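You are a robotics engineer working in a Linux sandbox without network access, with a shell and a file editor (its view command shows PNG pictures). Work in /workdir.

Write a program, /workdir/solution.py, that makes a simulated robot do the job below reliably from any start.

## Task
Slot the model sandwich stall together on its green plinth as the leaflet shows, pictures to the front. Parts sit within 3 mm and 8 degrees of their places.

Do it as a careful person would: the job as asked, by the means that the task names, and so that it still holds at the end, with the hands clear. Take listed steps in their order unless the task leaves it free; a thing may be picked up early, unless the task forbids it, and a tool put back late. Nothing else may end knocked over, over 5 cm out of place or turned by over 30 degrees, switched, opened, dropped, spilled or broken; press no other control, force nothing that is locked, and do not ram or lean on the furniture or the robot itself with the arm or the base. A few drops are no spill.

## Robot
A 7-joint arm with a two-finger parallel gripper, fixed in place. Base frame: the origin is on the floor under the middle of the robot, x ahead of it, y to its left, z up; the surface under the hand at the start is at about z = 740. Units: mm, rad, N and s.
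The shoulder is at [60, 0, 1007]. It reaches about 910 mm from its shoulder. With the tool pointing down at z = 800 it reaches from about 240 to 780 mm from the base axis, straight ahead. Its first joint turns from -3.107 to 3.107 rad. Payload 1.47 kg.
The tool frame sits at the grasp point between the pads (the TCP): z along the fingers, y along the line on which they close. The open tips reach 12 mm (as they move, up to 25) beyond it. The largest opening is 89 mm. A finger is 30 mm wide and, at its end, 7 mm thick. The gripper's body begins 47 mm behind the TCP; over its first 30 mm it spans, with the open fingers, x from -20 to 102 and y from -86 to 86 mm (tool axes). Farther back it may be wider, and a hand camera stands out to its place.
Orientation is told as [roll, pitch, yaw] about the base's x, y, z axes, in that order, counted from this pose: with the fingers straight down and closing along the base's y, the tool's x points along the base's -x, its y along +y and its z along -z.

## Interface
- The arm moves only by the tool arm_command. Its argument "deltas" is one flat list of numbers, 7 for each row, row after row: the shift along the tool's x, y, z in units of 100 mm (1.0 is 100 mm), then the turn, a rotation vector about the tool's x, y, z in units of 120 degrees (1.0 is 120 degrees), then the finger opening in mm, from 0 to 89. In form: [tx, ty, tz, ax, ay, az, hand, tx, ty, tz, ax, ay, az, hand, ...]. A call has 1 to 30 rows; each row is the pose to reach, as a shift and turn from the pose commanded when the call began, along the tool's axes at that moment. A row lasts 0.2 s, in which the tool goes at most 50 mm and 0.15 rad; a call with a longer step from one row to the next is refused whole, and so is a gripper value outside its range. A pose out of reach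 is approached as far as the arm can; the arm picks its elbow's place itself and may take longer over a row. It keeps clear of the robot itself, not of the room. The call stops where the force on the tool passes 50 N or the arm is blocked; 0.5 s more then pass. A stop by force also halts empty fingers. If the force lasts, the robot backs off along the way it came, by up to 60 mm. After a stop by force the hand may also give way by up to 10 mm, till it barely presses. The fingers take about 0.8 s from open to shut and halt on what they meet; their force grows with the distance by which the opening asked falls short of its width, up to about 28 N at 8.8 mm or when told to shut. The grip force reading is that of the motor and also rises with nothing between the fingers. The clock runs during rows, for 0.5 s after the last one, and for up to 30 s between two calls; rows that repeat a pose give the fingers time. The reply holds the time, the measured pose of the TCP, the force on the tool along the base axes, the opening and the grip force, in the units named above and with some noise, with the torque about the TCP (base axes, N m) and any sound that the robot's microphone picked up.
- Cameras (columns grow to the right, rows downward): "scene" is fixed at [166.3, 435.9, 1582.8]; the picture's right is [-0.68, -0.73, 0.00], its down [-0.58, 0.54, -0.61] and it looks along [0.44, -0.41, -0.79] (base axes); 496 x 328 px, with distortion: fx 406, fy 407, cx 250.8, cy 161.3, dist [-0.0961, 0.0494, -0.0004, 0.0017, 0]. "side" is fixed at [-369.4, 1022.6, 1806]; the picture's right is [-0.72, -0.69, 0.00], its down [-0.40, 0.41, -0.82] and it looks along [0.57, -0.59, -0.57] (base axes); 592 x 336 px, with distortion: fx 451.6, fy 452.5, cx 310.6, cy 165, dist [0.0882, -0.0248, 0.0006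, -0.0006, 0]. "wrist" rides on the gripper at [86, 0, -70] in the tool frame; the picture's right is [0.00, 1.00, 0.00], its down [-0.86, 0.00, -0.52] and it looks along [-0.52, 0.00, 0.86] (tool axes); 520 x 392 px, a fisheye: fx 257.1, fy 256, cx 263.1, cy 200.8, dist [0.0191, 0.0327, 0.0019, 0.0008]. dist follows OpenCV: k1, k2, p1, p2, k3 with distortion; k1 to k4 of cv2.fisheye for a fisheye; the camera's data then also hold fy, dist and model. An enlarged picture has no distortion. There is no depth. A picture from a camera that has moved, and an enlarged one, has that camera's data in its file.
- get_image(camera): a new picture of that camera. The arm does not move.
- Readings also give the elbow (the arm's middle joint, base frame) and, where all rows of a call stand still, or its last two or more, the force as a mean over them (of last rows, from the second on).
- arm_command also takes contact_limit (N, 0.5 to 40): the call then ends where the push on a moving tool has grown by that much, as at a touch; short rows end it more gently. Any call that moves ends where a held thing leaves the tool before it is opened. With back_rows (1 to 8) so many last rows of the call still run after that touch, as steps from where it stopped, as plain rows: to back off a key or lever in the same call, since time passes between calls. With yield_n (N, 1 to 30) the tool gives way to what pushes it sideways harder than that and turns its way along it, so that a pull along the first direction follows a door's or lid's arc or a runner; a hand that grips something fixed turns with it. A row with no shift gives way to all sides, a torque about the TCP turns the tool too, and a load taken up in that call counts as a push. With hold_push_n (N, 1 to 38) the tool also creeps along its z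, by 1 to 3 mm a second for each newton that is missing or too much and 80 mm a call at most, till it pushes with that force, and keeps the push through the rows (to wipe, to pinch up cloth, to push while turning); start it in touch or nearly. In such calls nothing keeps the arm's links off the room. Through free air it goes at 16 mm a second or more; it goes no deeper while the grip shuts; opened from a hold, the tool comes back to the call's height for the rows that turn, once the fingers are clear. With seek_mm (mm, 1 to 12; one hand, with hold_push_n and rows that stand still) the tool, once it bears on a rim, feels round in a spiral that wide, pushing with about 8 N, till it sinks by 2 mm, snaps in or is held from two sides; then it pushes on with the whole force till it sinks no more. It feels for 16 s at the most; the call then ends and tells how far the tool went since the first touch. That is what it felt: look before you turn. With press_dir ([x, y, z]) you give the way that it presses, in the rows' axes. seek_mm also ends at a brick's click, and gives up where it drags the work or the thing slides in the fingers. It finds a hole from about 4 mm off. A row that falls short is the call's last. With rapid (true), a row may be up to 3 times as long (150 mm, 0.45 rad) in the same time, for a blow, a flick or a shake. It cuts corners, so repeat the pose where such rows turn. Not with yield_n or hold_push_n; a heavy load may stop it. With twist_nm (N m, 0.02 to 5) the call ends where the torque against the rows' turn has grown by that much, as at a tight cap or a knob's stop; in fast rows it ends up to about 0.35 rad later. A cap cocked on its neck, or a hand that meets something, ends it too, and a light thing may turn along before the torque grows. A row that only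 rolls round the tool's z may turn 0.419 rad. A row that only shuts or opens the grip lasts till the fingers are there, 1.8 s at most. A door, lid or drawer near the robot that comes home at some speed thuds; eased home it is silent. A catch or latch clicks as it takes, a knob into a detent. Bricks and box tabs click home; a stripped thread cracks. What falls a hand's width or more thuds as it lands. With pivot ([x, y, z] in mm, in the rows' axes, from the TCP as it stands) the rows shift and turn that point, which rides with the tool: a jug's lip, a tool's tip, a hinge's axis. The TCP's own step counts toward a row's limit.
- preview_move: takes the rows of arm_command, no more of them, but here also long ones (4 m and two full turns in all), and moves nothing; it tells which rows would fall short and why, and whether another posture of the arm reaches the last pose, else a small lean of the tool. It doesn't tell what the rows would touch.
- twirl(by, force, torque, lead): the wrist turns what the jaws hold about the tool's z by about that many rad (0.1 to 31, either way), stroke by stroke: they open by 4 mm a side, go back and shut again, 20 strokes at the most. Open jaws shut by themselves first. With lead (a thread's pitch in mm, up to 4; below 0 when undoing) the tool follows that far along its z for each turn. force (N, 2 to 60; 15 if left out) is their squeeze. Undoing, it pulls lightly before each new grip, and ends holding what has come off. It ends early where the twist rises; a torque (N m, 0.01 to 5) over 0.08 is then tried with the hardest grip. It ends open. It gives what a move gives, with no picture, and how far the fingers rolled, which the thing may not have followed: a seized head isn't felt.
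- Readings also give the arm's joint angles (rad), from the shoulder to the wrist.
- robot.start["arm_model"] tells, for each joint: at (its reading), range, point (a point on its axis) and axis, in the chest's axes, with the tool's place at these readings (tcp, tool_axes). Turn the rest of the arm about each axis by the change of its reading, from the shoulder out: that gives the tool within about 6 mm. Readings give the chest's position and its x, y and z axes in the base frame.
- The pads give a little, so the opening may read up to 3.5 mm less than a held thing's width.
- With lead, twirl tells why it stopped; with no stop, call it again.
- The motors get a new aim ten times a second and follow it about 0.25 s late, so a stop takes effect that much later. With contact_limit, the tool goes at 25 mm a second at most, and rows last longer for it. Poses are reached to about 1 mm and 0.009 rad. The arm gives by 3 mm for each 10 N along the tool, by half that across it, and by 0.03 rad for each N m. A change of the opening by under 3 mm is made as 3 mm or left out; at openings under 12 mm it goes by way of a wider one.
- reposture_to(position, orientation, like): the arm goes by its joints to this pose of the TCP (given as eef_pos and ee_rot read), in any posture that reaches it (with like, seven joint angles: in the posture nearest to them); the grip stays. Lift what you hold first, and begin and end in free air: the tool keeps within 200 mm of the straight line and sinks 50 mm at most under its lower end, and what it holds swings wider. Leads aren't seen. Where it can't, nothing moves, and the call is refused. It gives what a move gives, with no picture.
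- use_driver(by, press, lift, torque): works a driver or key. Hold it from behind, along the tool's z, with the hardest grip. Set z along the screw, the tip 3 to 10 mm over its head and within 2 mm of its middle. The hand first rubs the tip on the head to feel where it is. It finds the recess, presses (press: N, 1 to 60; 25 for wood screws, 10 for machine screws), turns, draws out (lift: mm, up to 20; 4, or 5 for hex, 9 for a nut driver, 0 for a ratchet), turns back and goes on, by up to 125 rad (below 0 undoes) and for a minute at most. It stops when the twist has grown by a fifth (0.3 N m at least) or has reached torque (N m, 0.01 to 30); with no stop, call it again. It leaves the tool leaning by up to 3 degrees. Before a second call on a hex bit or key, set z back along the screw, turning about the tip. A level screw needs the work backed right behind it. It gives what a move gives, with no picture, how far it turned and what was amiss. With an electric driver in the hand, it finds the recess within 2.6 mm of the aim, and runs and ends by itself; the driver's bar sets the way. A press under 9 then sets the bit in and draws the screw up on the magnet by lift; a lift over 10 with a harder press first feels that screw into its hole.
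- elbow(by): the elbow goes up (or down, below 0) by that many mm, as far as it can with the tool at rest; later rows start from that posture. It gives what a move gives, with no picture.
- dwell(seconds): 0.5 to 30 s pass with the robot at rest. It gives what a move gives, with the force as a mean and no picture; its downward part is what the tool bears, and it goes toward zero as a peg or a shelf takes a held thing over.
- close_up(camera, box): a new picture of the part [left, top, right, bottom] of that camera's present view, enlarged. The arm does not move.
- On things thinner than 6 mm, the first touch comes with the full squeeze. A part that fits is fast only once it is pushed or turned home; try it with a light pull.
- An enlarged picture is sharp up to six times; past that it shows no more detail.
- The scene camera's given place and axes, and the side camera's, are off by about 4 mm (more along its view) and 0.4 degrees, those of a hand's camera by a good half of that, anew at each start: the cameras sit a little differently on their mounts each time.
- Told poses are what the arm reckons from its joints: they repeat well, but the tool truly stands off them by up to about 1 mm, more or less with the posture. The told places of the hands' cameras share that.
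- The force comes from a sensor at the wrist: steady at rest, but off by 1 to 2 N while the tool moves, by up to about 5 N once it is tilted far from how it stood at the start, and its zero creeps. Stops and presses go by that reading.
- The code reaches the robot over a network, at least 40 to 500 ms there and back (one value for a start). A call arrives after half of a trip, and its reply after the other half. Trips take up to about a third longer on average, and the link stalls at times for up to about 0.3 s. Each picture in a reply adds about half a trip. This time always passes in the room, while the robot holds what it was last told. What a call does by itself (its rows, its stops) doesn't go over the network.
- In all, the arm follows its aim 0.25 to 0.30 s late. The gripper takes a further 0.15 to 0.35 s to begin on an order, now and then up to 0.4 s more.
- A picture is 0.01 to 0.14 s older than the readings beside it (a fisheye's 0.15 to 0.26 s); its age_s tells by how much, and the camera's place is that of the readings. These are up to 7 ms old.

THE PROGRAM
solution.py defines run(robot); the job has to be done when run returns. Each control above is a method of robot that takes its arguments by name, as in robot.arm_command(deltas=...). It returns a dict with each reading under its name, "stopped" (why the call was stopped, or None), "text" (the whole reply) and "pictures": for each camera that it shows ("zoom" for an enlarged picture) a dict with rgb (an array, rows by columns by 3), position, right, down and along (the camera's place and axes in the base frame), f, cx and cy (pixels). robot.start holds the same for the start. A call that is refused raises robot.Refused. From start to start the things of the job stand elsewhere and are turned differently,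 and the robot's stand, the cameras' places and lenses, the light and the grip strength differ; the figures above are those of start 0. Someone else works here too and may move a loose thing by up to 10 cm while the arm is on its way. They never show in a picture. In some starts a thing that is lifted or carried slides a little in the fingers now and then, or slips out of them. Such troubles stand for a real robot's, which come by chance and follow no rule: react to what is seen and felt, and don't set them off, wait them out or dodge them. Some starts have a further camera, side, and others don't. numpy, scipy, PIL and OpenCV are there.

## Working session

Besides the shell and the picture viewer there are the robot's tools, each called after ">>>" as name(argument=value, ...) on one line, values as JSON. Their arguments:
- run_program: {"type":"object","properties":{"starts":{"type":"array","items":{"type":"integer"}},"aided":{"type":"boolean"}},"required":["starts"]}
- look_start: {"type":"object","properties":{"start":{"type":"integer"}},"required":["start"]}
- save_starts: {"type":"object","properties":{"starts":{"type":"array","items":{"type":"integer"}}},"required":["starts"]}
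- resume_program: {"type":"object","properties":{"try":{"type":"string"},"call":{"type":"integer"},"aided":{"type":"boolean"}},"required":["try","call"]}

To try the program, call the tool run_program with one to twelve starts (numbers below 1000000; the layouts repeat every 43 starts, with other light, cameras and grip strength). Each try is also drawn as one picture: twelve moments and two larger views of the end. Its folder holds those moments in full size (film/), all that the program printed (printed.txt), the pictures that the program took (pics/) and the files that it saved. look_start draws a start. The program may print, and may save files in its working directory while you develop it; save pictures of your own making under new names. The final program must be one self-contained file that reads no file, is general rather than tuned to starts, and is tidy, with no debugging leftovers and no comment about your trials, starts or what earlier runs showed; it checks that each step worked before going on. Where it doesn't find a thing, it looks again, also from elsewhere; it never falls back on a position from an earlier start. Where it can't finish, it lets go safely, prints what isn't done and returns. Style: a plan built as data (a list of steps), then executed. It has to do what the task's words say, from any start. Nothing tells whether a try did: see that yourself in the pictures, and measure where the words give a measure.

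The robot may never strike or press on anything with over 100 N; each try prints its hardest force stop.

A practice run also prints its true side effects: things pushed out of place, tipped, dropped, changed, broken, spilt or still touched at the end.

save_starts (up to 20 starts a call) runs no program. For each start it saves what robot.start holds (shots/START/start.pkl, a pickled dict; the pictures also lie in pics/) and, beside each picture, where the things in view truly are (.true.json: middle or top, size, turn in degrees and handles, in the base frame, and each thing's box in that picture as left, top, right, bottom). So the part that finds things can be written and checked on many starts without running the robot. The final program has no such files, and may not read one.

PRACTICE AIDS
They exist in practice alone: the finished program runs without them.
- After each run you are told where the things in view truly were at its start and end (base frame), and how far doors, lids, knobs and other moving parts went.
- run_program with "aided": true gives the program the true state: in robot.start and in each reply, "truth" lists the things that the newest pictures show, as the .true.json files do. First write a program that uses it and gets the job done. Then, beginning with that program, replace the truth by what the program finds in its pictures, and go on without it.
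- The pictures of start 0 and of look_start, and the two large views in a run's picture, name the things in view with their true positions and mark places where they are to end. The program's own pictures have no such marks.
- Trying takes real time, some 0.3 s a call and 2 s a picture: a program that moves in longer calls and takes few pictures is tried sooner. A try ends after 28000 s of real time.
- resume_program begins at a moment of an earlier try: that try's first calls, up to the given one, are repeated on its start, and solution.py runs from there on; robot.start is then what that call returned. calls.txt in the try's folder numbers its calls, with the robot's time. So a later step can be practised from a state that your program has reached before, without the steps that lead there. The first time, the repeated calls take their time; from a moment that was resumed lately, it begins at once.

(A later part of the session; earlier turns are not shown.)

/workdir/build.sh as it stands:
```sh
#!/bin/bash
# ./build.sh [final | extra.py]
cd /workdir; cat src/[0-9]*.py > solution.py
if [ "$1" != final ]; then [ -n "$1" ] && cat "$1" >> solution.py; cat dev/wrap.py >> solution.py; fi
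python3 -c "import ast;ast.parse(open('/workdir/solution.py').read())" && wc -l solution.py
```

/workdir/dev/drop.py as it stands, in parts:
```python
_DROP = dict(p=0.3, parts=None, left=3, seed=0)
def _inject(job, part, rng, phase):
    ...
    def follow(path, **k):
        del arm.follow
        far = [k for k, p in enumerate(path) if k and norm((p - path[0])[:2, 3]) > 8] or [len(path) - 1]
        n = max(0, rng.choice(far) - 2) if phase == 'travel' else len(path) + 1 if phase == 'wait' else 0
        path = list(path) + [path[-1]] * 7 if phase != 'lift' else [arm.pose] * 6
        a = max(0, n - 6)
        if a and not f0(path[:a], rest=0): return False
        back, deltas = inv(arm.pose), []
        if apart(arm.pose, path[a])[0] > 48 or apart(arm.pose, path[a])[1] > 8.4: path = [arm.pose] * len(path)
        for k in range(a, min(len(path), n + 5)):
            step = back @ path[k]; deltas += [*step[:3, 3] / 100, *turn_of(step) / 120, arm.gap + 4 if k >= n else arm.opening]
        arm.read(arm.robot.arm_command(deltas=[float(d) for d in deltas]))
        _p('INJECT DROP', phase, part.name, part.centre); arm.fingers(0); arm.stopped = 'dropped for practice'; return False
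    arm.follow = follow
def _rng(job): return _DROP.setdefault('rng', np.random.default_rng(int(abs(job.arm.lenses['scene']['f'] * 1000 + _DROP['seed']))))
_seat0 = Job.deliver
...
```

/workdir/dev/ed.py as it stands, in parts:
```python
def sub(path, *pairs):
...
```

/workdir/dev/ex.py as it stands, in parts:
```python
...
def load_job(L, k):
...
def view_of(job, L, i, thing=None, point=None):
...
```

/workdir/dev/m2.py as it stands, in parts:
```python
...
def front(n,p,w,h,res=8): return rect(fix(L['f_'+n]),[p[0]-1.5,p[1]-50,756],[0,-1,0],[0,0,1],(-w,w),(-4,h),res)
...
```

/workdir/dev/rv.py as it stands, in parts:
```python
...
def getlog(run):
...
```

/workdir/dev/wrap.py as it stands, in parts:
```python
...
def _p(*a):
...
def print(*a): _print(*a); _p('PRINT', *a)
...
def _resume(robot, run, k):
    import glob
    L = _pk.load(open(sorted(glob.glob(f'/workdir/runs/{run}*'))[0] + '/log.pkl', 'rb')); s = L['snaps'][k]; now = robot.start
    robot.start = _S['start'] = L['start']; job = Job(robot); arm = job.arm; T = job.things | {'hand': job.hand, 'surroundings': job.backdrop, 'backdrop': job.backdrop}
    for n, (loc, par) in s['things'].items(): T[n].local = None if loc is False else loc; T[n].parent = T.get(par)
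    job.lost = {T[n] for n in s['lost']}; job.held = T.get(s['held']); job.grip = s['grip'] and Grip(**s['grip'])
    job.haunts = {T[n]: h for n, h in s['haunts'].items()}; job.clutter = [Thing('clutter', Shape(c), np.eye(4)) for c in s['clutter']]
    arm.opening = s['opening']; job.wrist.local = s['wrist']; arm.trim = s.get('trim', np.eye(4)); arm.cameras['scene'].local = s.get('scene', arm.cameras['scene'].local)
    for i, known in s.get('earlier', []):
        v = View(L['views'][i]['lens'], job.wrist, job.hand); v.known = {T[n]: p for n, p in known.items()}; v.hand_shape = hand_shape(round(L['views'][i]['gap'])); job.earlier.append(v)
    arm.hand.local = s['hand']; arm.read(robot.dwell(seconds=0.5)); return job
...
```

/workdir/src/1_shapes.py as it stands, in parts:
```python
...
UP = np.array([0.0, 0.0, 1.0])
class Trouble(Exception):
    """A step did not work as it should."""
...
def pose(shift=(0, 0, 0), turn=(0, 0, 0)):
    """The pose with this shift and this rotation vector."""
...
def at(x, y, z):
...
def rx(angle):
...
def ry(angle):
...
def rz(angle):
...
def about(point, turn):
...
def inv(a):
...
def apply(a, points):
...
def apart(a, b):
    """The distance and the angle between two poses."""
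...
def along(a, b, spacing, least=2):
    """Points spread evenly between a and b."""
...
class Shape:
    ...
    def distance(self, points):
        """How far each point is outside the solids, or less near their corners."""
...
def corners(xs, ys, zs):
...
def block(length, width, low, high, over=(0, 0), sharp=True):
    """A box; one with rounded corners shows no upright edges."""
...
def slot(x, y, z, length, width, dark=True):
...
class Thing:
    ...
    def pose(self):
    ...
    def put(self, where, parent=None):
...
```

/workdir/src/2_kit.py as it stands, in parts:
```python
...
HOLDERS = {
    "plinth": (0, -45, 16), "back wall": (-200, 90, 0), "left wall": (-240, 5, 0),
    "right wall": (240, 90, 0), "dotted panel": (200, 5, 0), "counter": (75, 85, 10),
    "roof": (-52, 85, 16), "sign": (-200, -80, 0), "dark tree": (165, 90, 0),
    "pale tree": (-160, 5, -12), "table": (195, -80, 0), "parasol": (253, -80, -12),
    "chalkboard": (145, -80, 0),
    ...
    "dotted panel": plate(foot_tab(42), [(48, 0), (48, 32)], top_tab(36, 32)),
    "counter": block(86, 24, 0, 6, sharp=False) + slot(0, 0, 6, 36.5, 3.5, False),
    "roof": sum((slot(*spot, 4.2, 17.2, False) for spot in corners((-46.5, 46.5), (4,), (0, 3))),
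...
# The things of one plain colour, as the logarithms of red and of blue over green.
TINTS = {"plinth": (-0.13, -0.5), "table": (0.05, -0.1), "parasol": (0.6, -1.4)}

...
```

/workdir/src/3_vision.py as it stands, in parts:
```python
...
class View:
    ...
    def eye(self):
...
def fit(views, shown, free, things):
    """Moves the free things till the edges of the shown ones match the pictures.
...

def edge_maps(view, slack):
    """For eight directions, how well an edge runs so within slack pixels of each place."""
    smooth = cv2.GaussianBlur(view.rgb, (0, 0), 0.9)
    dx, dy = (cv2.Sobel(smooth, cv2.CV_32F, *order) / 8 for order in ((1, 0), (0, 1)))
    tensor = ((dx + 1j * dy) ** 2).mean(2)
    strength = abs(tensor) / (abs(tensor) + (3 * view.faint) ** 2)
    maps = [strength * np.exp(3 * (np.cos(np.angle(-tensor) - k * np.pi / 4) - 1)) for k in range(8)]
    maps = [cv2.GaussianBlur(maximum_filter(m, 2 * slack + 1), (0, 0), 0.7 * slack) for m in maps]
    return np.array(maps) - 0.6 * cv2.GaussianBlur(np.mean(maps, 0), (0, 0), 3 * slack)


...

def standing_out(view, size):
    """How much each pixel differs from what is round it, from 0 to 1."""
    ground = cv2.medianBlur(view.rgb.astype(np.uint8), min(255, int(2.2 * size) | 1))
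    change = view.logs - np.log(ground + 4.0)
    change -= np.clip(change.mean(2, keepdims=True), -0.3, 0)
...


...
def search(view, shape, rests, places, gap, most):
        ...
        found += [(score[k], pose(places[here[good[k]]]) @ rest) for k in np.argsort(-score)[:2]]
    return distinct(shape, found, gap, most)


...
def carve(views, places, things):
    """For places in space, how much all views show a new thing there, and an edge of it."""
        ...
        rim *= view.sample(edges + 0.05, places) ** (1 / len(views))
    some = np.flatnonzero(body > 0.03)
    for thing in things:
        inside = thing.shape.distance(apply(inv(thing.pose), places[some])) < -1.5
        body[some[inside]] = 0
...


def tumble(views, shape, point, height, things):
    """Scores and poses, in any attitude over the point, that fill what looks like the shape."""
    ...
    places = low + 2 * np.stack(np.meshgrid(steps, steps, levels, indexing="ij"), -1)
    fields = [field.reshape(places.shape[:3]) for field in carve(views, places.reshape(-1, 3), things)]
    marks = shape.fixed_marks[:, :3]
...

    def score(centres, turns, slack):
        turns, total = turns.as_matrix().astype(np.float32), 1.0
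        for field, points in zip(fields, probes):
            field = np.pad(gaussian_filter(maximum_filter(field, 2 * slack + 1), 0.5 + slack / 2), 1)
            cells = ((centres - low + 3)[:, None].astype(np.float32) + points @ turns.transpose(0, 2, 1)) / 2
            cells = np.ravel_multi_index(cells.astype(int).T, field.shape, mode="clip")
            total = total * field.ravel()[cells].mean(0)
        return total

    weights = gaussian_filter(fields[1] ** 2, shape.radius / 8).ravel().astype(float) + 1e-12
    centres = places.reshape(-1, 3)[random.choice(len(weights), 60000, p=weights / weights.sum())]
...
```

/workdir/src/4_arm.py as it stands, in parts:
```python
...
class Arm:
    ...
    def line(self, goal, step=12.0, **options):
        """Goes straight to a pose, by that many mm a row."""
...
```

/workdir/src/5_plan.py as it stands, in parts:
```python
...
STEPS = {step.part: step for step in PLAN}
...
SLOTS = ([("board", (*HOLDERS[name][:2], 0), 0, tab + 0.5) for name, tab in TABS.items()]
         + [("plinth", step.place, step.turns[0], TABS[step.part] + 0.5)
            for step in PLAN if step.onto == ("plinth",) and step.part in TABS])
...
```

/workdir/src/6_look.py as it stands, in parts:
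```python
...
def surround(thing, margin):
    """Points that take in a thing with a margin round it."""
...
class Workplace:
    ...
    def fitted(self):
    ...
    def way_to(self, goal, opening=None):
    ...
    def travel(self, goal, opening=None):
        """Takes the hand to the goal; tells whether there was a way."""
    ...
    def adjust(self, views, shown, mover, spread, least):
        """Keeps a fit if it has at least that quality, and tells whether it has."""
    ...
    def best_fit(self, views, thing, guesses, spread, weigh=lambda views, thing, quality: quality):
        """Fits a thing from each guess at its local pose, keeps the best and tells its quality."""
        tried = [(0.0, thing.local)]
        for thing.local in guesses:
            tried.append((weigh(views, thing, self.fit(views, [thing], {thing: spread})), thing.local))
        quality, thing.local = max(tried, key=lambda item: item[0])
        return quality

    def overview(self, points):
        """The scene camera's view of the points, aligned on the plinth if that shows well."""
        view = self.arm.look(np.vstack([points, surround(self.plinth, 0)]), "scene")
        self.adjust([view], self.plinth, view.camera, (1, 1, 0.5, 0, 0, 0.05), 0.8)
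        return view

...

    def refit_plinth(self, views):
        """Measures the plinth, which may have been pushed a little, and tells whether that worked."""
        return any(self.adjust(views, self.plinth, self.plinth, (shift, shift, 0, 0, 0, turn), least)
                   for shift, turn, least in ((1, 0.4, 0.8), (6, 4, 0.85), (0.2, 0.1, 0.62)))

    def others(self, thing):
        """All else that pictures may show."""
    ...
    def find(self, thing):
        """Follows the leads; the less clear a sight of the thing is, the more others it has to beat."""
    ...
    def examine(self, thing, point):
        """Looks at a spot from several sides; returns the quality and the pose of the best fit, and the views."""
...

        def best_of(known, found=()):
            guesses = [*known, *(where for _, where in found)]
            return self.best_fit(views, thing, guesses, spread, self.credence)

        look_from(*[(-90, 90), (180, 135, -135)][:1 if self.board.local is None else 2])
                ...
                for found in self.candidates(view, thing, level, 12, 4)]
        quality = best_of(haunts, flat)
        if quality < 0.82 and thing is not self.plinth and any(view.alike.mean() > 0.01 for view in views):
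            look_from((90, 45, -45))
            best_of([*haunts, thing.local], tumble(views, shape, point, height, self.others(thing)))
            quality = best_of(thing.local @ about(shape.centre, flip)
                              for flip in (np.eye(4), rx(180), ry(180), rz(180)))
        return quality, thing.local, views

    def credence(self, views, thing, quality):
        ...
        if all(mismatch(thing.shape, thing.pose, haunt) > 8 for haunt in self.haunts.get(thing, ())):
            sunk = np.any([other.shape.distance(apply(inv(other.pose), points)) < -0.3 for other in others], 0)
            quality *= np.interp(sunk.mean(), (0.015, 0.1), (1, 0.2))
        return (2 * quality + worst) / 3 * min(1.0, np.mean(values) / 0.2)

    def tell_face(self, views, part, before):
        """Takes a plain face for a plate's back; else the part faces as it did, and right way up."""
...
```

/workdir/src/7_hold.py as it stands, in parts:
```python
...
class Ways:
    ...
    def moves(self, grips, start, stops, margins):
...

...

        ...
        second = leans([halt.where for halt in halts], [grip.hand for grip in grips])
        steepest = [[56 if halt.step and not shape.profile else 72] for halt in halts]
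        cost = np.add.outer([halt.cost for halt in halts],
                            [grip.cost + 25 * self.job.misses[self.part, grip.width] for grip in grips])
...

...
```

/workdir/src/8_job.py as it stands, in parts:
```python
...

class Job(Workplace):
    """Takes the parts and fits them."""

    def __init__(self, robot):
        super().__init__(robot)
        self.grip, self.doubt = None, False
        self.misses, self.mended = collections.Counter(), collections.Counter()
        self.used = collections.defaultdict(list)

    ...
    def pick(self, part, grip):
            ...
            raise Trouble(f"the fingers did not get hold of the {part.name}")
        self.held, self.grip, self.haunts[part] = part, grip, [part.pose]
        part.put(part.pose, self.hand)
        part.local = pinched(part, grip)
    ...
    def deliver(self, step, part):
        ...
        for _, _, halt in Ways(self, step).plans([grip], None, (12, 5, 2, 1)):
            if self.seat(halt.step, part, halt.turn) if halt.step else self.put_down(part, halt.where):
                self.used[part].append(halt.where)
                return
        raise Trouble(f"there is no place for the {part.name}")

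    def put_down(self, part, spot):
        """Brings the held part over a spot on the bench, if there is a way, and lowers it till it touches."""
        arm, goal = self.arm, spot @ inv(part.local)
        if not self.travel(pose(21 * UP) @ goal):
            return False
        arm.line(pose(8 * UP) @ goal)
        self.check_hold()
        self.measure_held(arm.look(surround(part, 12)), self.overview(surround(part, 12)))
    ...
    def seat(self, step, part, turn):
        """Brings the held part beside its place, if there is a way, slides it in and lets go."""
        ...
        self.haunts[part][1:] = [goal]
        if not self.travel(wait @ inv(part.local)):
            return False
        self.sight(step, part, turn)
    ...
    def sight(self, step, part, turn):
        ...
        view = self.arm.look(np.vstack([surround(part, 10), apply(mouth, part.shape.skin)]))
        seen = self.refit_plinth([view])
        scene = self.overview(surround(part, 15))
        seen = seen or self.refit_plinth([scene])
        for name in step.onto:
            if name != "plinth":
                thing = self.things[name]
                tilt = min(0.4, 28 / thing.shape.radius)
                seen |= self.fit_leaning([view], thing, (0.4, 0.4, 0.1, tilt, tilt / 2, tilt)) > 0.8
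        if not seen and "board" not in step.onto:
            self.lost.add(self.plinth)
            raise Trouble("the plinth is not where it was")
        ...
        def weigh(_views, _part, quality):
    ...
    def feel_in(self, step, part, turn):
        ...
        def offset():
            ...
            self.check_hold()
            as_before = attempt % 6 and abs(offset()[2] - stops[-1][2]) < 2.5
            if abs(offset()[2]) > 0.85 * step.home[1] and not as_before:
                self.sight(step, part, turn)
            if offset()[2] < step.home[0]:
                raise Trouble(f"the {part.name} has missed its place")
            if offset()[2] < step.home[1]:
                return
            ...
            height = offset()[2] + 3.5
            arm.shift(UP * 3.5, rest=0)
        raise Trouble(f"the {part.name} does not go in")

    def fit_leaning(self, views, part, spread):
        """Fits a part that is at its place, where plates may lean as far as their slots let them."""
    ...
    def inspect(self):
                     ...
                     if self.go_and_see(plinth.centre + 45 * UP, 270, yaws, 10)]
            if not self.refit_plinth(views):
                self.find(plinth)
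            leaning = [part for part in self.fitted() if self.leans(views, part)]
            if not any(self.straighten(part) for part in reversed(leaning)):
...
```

```bash
cd /workdir/dev && export OMP_NUM_THREADS=1 OPENBLAS_NUM_THREADS=1; awk '/^\[292 /' ../runs/044_start171/trace.txt | cut -c1-150 | head -8; python3 rv.py 044_start171 3 480 344.0 344.1 333.0 333.1 333.2 && cp m.png ../m.png 2>/dev/null; ls -la m.png ../m.png
```

```text
[292 801]   fit#343 v[88, 89] q=0.58 counter:[-0.98 -6.59  6.66 -2.29  0.63 -0.3 ]
[292 801]     fit# credence 0.52 [591.78  55.97 812.21] 2
[292 801]   fit#344 v[88, 89] q=0.88 counter:[-1.02 -5.28  3.02  7.89 -0.1   0.11]
[292 801]     fit# credence 0.39 [655.31  39.2  777.27] 98
[292 801]   fit#345 v[88, 89] q=0.78 counter:[-1.39  3.24  1.03  5.12 -0.07 -0.08]
[292 801]     fit# credence 0.76 [657.3   17.97 785.79] 95
[292 801]   fit#346 v[88, 89] q=0.68 counter:[-1.16  0.36 -6.6   5.59 -0.    0.68]
[292 801]     fit# credence 0.65 [651.73  27.42 782.92] 96
-rw-r--r-- 1 agent agent 1442320 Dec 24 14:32 ../m.pngls: cannot access 'm.png': No such file or directory
```

View /workdir/m.png

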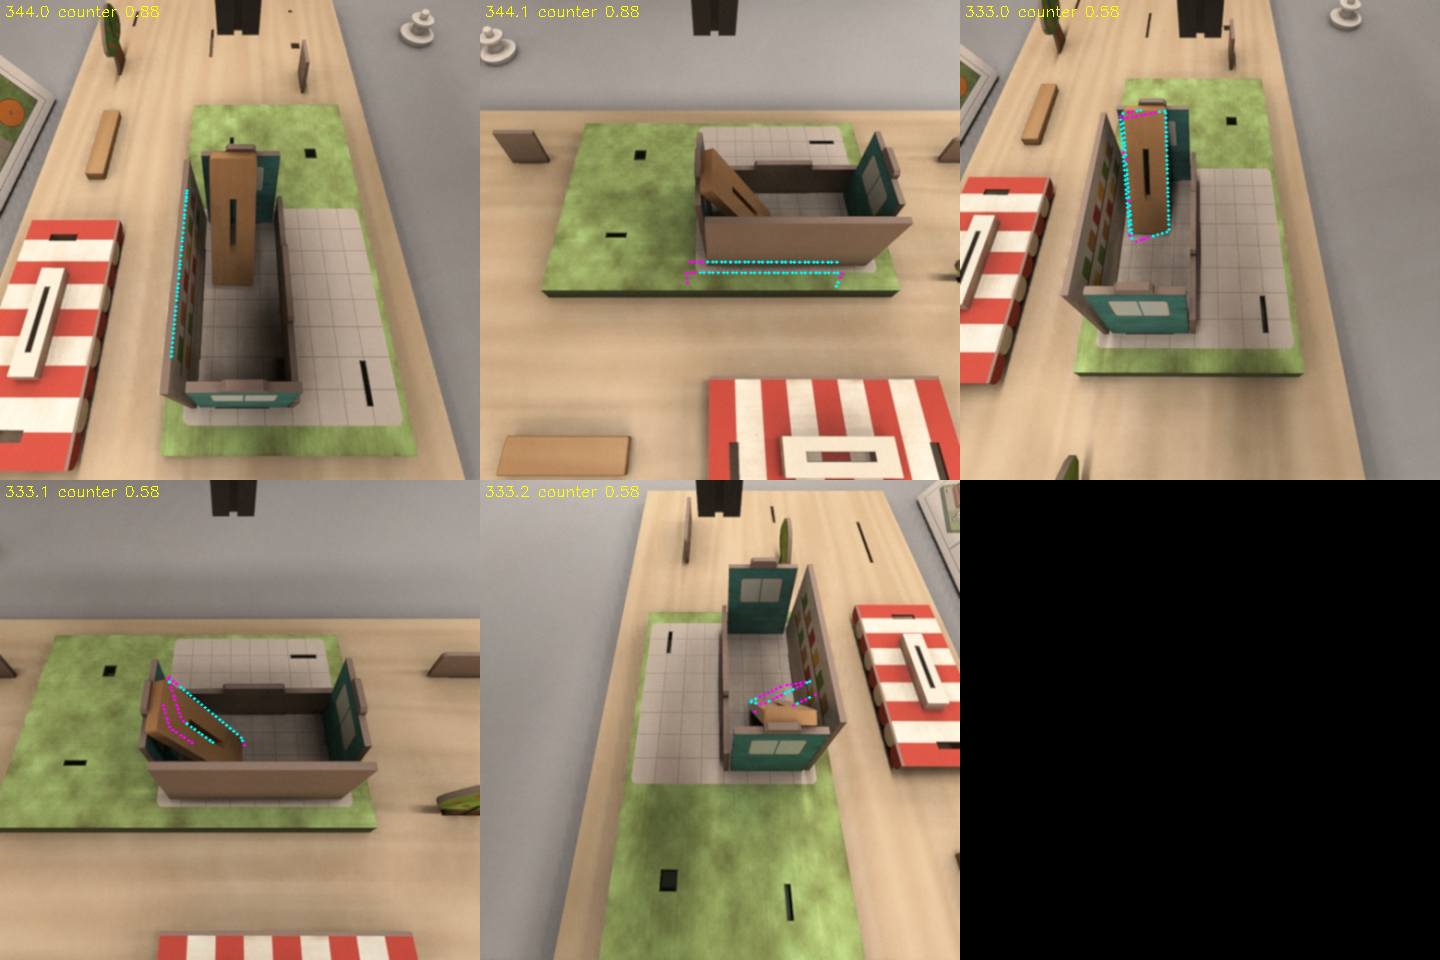

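```bash
cd /workdir && grep -h "board:" runs/044_start1[35]*/trace.txt | cut -c1-110 | awk 'NR%6==0' | head -14; cat dev/ed.py; cat > /tmp/e1.py <<'E'
import sys; sys.path.insert(0,'/workdir/dev')
from ed import *
sub('src/2_kit.py',
 ('''    "counter": block(86, 24, 0, 6, sharp=False) + slot(0, 0, 6, 36.5, 3.5, False),''',
  '''    "counter": sum((slot(0, 0, z, 36.5, 3.5, False) for z in (0, 6)),
                   block(86, 24, 0, 6, sharp=False)),'''),
 ('''TINTS = {"plinth": (-0.13, -0.5), "table": (0.05, -0.1), "parasol": (0.6, -1.4)}''',
  '''TINTS = {"plinth": (-0.13, -0.5), "counter": (0.35, -0.5), "table": (0.05, -0.1),
         "parasol": (0.6, -1.4)}'''))
sub('src/3_vision.py',
 ('''        turns, total = turns.as_matrix().astype(np.float32), 1.0
        for field, points in zip(fields, probes):
            field = np.pad(gaussian_filter(maximum_filter(field, 2 * slack + 1), 0.5 + slack / 2), 1)
            cells = ((centres - low + 3)[:, None].astype(np.float32) + points @ turns.transpose(0, 2, 1)) / 2
            cells = np.ravel_multi_index(cells.astype(int).T, field.shape, mode="clip")
            total = total * field.ravel()[cells].mean(0)
        return total
''', '''        turns, total = turns.as_matrix().astype(np.float32), np.ones(len(centres))
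        starts = (centres - low + 3).astype(np.float32)
        for volume, points in zip(volumes, probes):
            volume = gaussian_filter(maximum_filter(volume, 2 * slack + 1), 0.5 + slack / 2)
            volume = np.pad(volume, 1)
            for some in np.array_split(np.arange(len(centres)), len(centres) // 3000):
                cells = (starts[some, None] + points @ turns[some].transpose(0, 2, 1)) / 2
                cells = np.ravel_multi_index(cells.astype(int).T, volume.shape, mode="clip")
                total[some] *= volume.ravel()[cells].mean(0)
        return total
'''),
 ('''    fields = [field.reshape(places.shape[:3]) for field in carve(views, places.reshape(-1, 3), things)]''',
  '''    volumes = [v.reshape(places.shape[:3]) for v in carve(views, places.reshape(-1, 3), things)]'''),
 ('''gaussian_filter(fields[1] ** 2''', '''gaussian_filter(volumes[1] ** 2'''))
sub('src/6_look.py',
 ('''    def refit_plinth(self, views):
        """Measures the plinth, which may have been pushed a little, and tells whether that worked."""
        return any(self.adjust(views, self.plinth, self.plinth, (shift, shift, 0, 0, 0, turn), least)
                   for shift, turn, least in ((1, 0.4, 0.8), (6, 4, 0.85), (0.2, 0.1, 0.62)))
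''', '''    def refit_base(self, views, base):
        """Measures the plinth or the board, which may have been pushed; tells whether that worked."""
        turn = 60 / base.shape.radius
        return any(self.adjust(views, base, base, (shift, shift, 0, 0, 0, turn * shift), least)
                   for shift, least in ((0.9, 0.8), (6.5, 0.85), (0.2, 0.62)))
'''),
 ('''        """Fits a thing from each guess at its local pose, keeps the best and tells its quality."""
        tried = [(0.0, thing.local)]
        for thing.local in guesses:
            tried.append((weigh(views, thing, self.fit(views, [thing], {thing: spread})), thing.local))
        quality, thing.local = max(tried, key=lambda item: item[0])
        return quality
''', '''        """Fits a thing from each guess at its local pose, keeps the best and tells its quality."""
        quality, thing.local = self.fits(views, thing, guesses, spread, weigh)[0]
        return quality

    def fits(self, views, thing, guesses, spread, weigh):
        """The quality and the local pose of the fit from each guess, the best first."""
        tried = [(0.0, thing.local)]
        for thing.local in guesses:
            quality = weigh(views, thing, self.fit(views, [thing], {thing: spread}))
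            tried.append((quality, thing.local))
        return sorted(tried, key=lambda item: -item[0])
'''),
 ('''        def best_of(known, found=()):
            guesses = [*known, *(where for _, where in found)]
            return self.best_fit(views, thing, guesses, spread, self.credence)
''', '''        def fits(known, found=()):
            guesses = [*known, *(where for _, where in found)]
            return self.fits(views, thing, guesses, spread, self.credence)
'''),
 ('''        quality = best_of(haunts, flat)
''', '''        quality, thing.local = fits(haunts, flat)[0]
'''),
 ('''            best_of([*haunts, thing.local], tumble(views, shape, point, height, self.others(thing)))
            quality = best_of(thing.local @ about(shape.centre, flip)
                              for flip in (np.eye(4), rx(180), ry(180), rz(180)))
''', '''            found = fits([*haunts, thing.local], tumble(views, shape, point, height, self.others(thing)))
            best = fits([], fits([], found[:4])[:3])[0][1]
            quality, thing.local = fits(best @ about(shape.centre, flip)
                                        for flip in (np.eye(4), rx(180), ry(180), rz(180)))[0]
'''),
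 ('''            sunk = np.any([other.shape.distance(apply(inv(other.pose), points)) < -0.3 for other in others], 0)
''', '''            sunk = np.any([other.shape.distance(apply(inv(other.pose), points)) < -0.3 for other in others], 0)
            for base, place, turn, length in SLOTS if self.board.local is not None else ():
                inside = apply(inv(self.things[base].pose @ at(*place) @ rz(turn)), points)
                sunk &= (abs(inside) > (length / 2 + 1.5, 3, 13)).any(1)
'''))
sub('src/7_hold.py',
 ('''        steepest = [[56 if halt.step and not shape.profile else 72] for halt in halts]
''', '''        steepest = np.array([[56 if halt.step and not shape.profile else 72] for halt in halts])
        if start is None and self.job.balks > 1:
            steepest[[halt.step is not None for halt in halts]] = -1
'''))
sub('src/8_job.py',
 ('''        self.grip, self.doubt = None, False
''', '''        self.grip, self.balks, self.doubt = None, 0, False
'''),
 ('''        self.held, self.grip, self.haunts[part] = part, grip, [part.pose]
''', '''        self.held, self.grip, self.balks, self.haunts[part] = part, grip, 0, [part.pose]
'''),
 ('''            if self.seat(halt.step, part, halt.turn) if halt.step else self.put_down(part, halt.where):
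                self.used[part].append(halt.where)
                return
''', '''            self.used[part].append(halt.where)
            if self.seat(halt.step, part, halt.turn) if halt.step else self.put_down(part, halt.where):
                return
            self.used[part].pop()
'''),
 ('''    def put_down(self, part, spot):
        """Brings the held part over a spot on the bench, if there is a way, and lowers it till it touches."""
        arm, goal = self.arm, spot @ inv(part.local)
        if not self.travel(pose(21 * UP) @ goal):
            return False
        arm.line(pose(8 * UP) @ goal)
''', '''    def carry(self, part, where):
        """Brings the held part to a pose, by the stall's side rather than over it; tells whether it could."""
        goal, there = where @ inv(part.local), apply(where, part.shape.centre)
        if self.fitted() and part.name != "roof" and self.way_to(goal):
            for bend in detour(*apply(inv(self.plinth.pose), [part.centre, there])):
                shift = apply(self.plinth.pose, bend) - there
                shift[2] = max(0.0, self.plinth.pose[2, 3] + 15 - apply(where, part.shape.skin)[:, 2].min())
                self.travel(pose(shift) @ goal)
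        return self.travel(goal)

    def put_down(self, part, spot):
        """Brings the held part over a spot on the bench, if there is a way, and lowers it till it touches."""
        arm = self.arm
        if not self.carry(part, pose(21 * UP) @ spot):
            return False
        arm.line(pose(8 * UP) @ spot @ inv(part.local), step=4, contact_limit=3)
'''),
 ('''        if not self.travel(wait @ inv(part.local)):
''', '''        if not self.carry(part, wait):
'''),
 ('''        seen = self.refit_plinth([view])
        scene = self.overview(surround(part, 15))
        seen = seen or self.refit_plinth([scene])
        for name in step.onto:
            if name != "plinth":
                thing = self.things[name]
                tilt = min(0.4, 28 / thing.shape.radius)
                seen |= self.fit_leaning([view], thing, (0.4, 0.4, 0.1, tilt, tilt / 2, tilt)) > 0.8
        if not seen and "board" not in step.onto:
''', '''        base = self.board if "board" in step.onto else self.plinth
        before, seen = base.pose, self.refit_base([view], base)
        scene = self.overview(surround(part, 15))
        seen = seen or self.refit_base([scene], base)
        self.doubt |= apart(base.pose, before)[0] > 2.5
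        for thing in (self.things[name] for name in step.onto if name in STEPS):
            seen |= self.fit_leaning([view], thing, (0.4, 0.4, 0.1, 0.4, 0.2, 0.4)) > 0.8
        if not seen and base is self.plinth:
'''),
 ('''            as_before = attempt % 6 and abs(offset()[2] - stops[-1][2]) < 2.5
''', '''            as_before = attempt % (1 if self.grip.by_edges else 6) and abs(offset()[2] - stops[-1][2]) < 2.5
'''),
 ('''            arm.shift(UP * 3.5, rest=0)
        raise Trouble''', '''            arm.shift(UP * 3.5, rest=0)
        self.balks += 1
        raise Trouble'''),
 ('''            if offset()[2] < step.home[0]:
                raise''', '''            if offset()[2] < step.home[0]:
                self.balks += 1
                raise'''),
 ('''            if not self.refit_plinth(views):
                self.find(plinth)
''', '''            if not self.refit_base(views, plinth):
                self.find(plinth)
            self.refit_base(views, self.board)
'''),
 ('''class Job(Workplace):''', '''def detour(start, end):
    """The bends, in the plinth's frame, of a short way on which a part is little over the stall."""
    def cost(bends):
        path = [start * (1, 1, 0), *bends, end * (1, 1, 0)]
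        points = np.vstack([along(a, b, 5) for a, b in zip(path, path[1:])])
        over = (abs(points - (-40, 21.5, 0)) < (80, 32, 1)).all(1)
        return len(points) + 12 * over.sum() + 10 * len(bends)

    bends = corners((-145, 65), (-45, 90), (0,))
    return min((way for count in range(3) for way in itertools.permutations(bends, count)), key=cost)


class Job(Workplace):'''))
E
python3 /tmp/e1.py && grep -n "refit_plinth" -r src dev/*.py
```

```text
[514 1491]   fit#597 v[153, 154] q=0.85 chalkboard:[ 0.66 -0.14  0.76 -0.29 -0.33 -0.07]
[520 1502]   fit#604 v[155, 156] q=0.72 chalkboard:[ 0.06 -1.99  0.74  1.53  0.01 -0.25]
[21 63]   fit#13 v[5, 6] q=0.97 board:[-0.  0.  0.  0.  0.  0.]
[268 709]   fit#232 v[66] q=0.90 board:[-0.08 -0.09 -0.    0.    0.02 -0.07]
[20 45]   fit#13 v[5, 6] q=0.99 board:[-0. -0.  0.  0.  0.  0.]
[479 1138]   fit#567 v[141] q=0.98 chalkboard:[ 0.   -0.03  0.01  0.01  0.   -0.15]
[489 1157]   fit#606 v[145, 146] q=0.85 chalkboard:[-0.11  1.74 -0.2  -2.03 -0.01 -0.03]
[528 1341]   fit#547 v[157, 158] q=0.61 chalkboard:[0.86 0.06 1.04 0.13 1.99 0.37]
[540 1363]   fit#586 v[161, 162] q=0.92 chalkboard:[-0.05  0.35 -0.01  0.25  0.01 -0.05]
def sub(path, *pairs):
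    path='/workdir/'+path; s=open(path).read()
    for a,b in pairs:
        assert s.count(a)==1, (path, s.count(a), a[:70])
        s=s.replace(a,b)
    open(path,'w').write(s)
def cut(path, start, end, new):
    path='/workdir/'+path; s=open(path).read(); a=s.index(start); b=s.index(end,a) if end else len(s)
    open(path,'w').write(s[:a]+new+s[b:])
```

```bash
cd /workdir && cat > /tmp/e2.py <<'E'
import sys; sys.path.insert(0,'/workdir/dev')
from ed import *
sub('src/8_job.py',
 ('''        over = (abs(points - (-40, 21.5, 0)) < (80, 32, 1)).all(1)
        return len(points) + 12 * over.sum() + 10 * len(bends)

    bends = corners((-145, 65), (-45, 90), (0,))
''', '''        over = (abs(points - (-40, 32, 0)) < (80, 42, 1)).all(1)
        return len(points) + 12 * over.sum() + 80 * len(bends)

    bends = corners((-145, 65), (-45, 100), (0,))
'''))
sub('dev/drop.py',
 ('''        del arm.follow
''', '''        if phase == 'wait' and not _DROP.get('there') or phase == 'travel' and not _DROP.get('there') and (len(path) < 4 or _DROP.get('legs') and rng.random() < 0.35): return f0(path, **k)
        del arm.follow; _DROP['there'] = False
'''),
 ('''def _rng(job)''', '''_det = detour
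def detour(*a): r = _det(*a); _DROP['legs'] = len(r); _p('DETOUR', r); return r
_carry = Job.carry
def _carry2(self, part, where):
    r = _carry(self, part, where)
    if r and 'follow' in vars(self.arm):
        _DROP['there'] = True; self.arm.follow([self.arm.pose]); raise Trouble('dropped for practice')
    return r
Job.carry = _carry2
def _rng(job)'''),
 ('''arm.gap + 4 if''', '''arm.gap + 6 if'''),
 ('''min(len(path), n + 5)''', '''min(len(path), n + 6)'''))
E
python3 /tmp/e2.py && cat dev/drop.py | head -16 && ./build.sh && cd dev && export OMP_NUM_THREADS=1 OPENBLAS_NUM_THREADS=1 && python3 - <<'E'
from lib import *
for n,s in STEPS.items():
    a=np.array(HOLDERS[n],float)-HOLDERS['plinth']; b=np.array(s.place,float)+(*s.aside,0)
    print(n, [x[:2] for x in detour(a,b)])
E
timeout 500 python3 sim2.py 3 1 counter "dotted panel" "pale tree" 2>&1 | tail -20
```

```text
_DROP = dict(p=0.3, parts=None, left=3, seed=0)
def _inject(job, part, rng, phase):
    arm = job.arm; f0 = arm.follow
    def follow(path, **k):
        if phase == 'wait' and not _DROP.get('there') or phase == 'travel' and not _DROP.get('there') and (len(path) < 4 or _DROP.get('legs') and rng.random() < 0.35): return f0(path, **k)
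        del arm.follow; _DROP['there'] = False
        far = [k for k, p in enumerate(path) if k and norm((p - path[0])[:2, 3]) > 8] or [len(path) - 1]
        n = max(0, rng.choice(far) - 2) if phase == 'travel' else len(path) + 1 if phase == 'wait' else 0
        path = list(path) + [path[-1]] * 7 if phase != 'lift' else [arm.pose] * 6
        a = max(0, n - 6)
        if a and not f0(path[:a], rest=0): return False
        back, deltas = inv(arm.pose), []
        if apart(arm.pose, path[a])[0] > 48 or apart(arm.pose, path[a])[1] > 8.4: path = [arm.pose] * len(path)
        for k in range(a, min(len(path), n + 6)):
            step = back @ path[k]; deltas += [*step[:3, 3] / 100, *turn_of(step) / 120, arm.gap + 6 if k >= n else arm.opening]
2331 solution.py
back wall []
left wall []
right wall []
dotted panel [array([ 65., -45.])]
counter [array([ 65., -45.])]
roof [array([-145.,  100.]), array([-145.,  -45.])]
sign []
dark tree []
pale tree [array([-145.,  100.]), array([ 65., 100.])]
table []
parasol []
chalkboard []
dotted panel {'EpF!': 3} 36
    counter layout 42 i 2 [ 59.  16.  12.   1. 127. 127.] [60. 19. 12.] <there is no way to hol>
counter {'EdE!': 1, 'NEdE!': 1, '<there is no way to hol>': 1} 32
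pale tree {'EdE!': 1, 'NEdE!': 2} 60
```

```bash
cd /workdir && cat > /tmp/e3.py <<'E'
import sys; sys.path.insert(0,'/workdir/dev')
from ed import *
sub('src/8_job.py',
 ('''        return len(points) + 12 * over.sum() + 80 * len(bends)
''', '''        return len(points) + 12 * over.sum() + sum(90 + y / 4 for _, y, _ in bends)
'''),
 ('''    """The bends, in the plinth's frame, of a short way on which a part is little over the stall."""''',
  '''    """The bends, in the plinth's frame, of a short way round the stall, rather by its front."""'''))
E
python3 /tmp/e3.py && (cat dev/drop.py; echo "_DROP.update(p=0.3,left=4,seed=11)") > /tmp/dd.py && ./build.sh /tmp/dd.py && cd dev && export OMP_NUM_THREADS=1 OPENBLAS_NUM_THREADS=1 && python3 - <<'E'
from lib import *
for n,s in STEPS.items():
    a=np.array(HOLDERS[n],float)-HOLDERS['plinth']; b=np.array(s.place,float)+(*s.aside,0)
    print(n, [x[:2] for x in detour(a,b)], end='; ')
E
cat > /tmp/mem.py <<'E'
import sys; sys.path.insert(0,'/workdir/dev')
from ex import *
import resource
L=getlog('044_start151'); print('loaded', resource.getrusage(resource.RUSAGE_SELF).ru_maxrss//1024)
k=[i for i,s in enumerate(L['snaps']) if s['call']<166][-1]
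job=load_job(L,k); t=job.things['dotted panel']; job.held=None; t.put(L['fits'][150]['pre'][0]['dotted panel']); job.lost={t}; job.haunts[t]=[t.pose]
idx=[50,51,52]; job.go_and_see=lambda *a,**k: bool(idx); job.look_for=lambda th,p,*a: view_of(job,L,idx.pop(0),th,p)
t0=time.time(); q,w,v=job.examine(t,np.array([648.98,-96.77,755.67])); print(q,t.centre,time.time()-t0, resource.getrusage(resource.RUSAGE_SELF).ru_maxrss//1024)
L=getlog('044_start171'); k=[i for i,s in enumerate(L['snaps']) if s['call']<270][-1]
job=load_job(L,k); t=job.things['counter']; job.held=None; t.put(t.pose); job.lost={t}
for idx,p in (([85,86,87],[594.33,43.78,782.55]),([88,89],[622.33,11.78,782.55])):
    job.go_and_see=lambda *a,**k: bool(idx); job.look_for=lambda th,p,*a: view_of(job,L,idx.pop(0),th,p)
    t0=time.time(); q,w,v=job.examine(t,np.array(p)); print(q,t.centre,time.time()-t0, resource.getrusage(resource.RUSAGE_SELF).ru_maxrss//1024)
E
python3 /tmp/mem.py
```

```text
2368 solution.py
back wall []; left wall []; right wall []; dotted panel [array([ 65., -45.])]; counter [array([ 65., -45.])]; roof []; sign []; dark tree []; pale tree [array([-145.,  -45.]), array([ 65., -45.])]; table []; parasol []; chalkboard []; loaded 249Traceback (most recent call last):
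  File "/tmp/mem.py", line 6, in <module>
    job=load_job(L,k); t=job.things['dotted panel']; job.held=None; t.put(L['fits'][150]['pre'][0]['dotted panel']); job.lost={t}; job.haunts[t]=[t.pose]
  File "/workdir/dev/ex.py", line 8, in load_job
    job.lost = {T[n] for n in s['lost']}; job.held = T.get(s['held']); job.grip = s['grip'] and Grip(**{k: v for k, v in s['grip'].items() if k != 'by_edges'})
                                                                                                ~~~~^^^^^^^^^^^^^^^^^^^^^^^^^^^^^^^^^^^^^^^^^^^^^^^^^^^^^^^^^^^
TypeError: Grip.__init__() got an unexpected keyword argument 'entry'
```

```bash
cd /workdir && sed -i "s/if k != 'by_edges'}/if k not in ('by_edges', 'entry')}/" dev/ex.py && sed -i "s/Grip(\*\*s\['grip'\])/Grip(**{k: v for k, v in s['grip'].items() if k != 'entry'})/" dev/wrap.py && ./build.sh /tmp/dd.py && export OMP_NUM_THREADS=1 OPENBLAS_NUM_THREADS=1 && cd dev && python3 /tmp/mem.py
```

```text
2368 solution.py
loaded 249
0.8871195900116667 [649.61 -86.11 791.59] 9.978748321533203 595
0.7788559724892288 [626.3   26.79 810.58] 8.534375667572021 595
0.7142246457606823 [657.33  33.24 785.93] 6.628027677536011 595
```

```bash
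cd /workdir/dev && export OMP_NUM_THREADS=1 OPENBLAS_NUM_THREADS=1 && cat > /tmp/mem2.py <<'E'
import sys; sys.path.insert(0,'/workdir/dev')
from ex import *
import tracemalloc, lib
G=Job.examine.__globals__
peak={}
def wrapf(n):
    f=G[n]
    def g(*a,**k):
        tracemalloc.reset_peak(); c=tracemalloc.get_traced_memory()[0]; r=f(*a,**k); peak[n]=max(peak.get(n,0),(tracemalloc.get_traced_memory()[1]-c)>>20); return r
    G[n]=g
L=getlog('044_start151'); print(L['views'][50]['lens']['rgb'].shape)
for n in ('changes','standing_out','search','carve','fit','edge_maps','distinct'): wrapf(n)
tracemalloc.start()
k=[i for i,s in enumerate(L['snaps']) if s['call']<166][-1]
job=load_job(L,k); t=job.things['dotted panel']; job.held=None; t.put(L['fits'][150]['pre'][0]['dotted panel']); job.lost={t}; job.haunts[t]=[t.pose]
idx=[50,51,52]; job.go_and_see=lambda *a,**k: bool(idx); job.look_for=lambda th,p,*a: view_of(job,L,idx.pop(0),th,p)
q,w,v=job.examine(t,np.array([648.98,-96.77,755.67])); print(peak, tracemalloc.get_traced_memory()[0]>>20)
E
python3 /tmp/mem2.py; python3 -c "
import resource,numpy,cv2,scipy.ndimage,scipy.spatial;print(resource.getrusage(resource.RUSAGE_SELF).ru_maxrss//1024)"
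```

```text
(520, 520, 3)
{'standing_out': 18, 'changes': 98, 'edge_maps': 38, 'distinct': 0, 'search': 9, 'fit': 29, 'carve': 230} 56
77
```

```bash
cd /workdir && cat > /tmp/e4.py <<'E'
import sys; sys.path.insert(0,'/workdir/dev')
from ed import *
sub('src/3_vision.py',
 ('''    some = np.flatnonzero(body > 0.03)
    for thing in things:
''', '''    for some, thing in itertools.product(np.array_split(np.flatnonzero(body > 0.03), 20), things):
'''))
E
python3 /tmp/e4.py && ./build.sh /tmp/dd.py && export OMP_NUM_THREADS=1 OPENBLAS_NUM_THREADS=1 && cd dev && python3 /tmp/mem2.py && python3 /tmp/mem.py; rm -f ../runs/0[0-2]*/log.pkl; (while true; do free -m | awk 'NR==2{print $3}'; pgrep -fc python; sleep 20; done > /tmp/memlog 2>&1 &) 
```

```text
2367 solution.py
(520, 520, 3)
{'standing_out': 18, 'changes': 98, 'edge_maps': 38, 'distinct': 0, 'search': 9, 'fit': 29, 'carve': 42} 56
loaded 249
0.8871195900116667 [649.61 -86.11 791.59] 10.395380735397339 399
0.7788559724892288 [626.3   26.79 810.58] 10.351710319519043 399
0.7142246457606823 [657.33  33.24 785.93] 8.379067659378052 399
```

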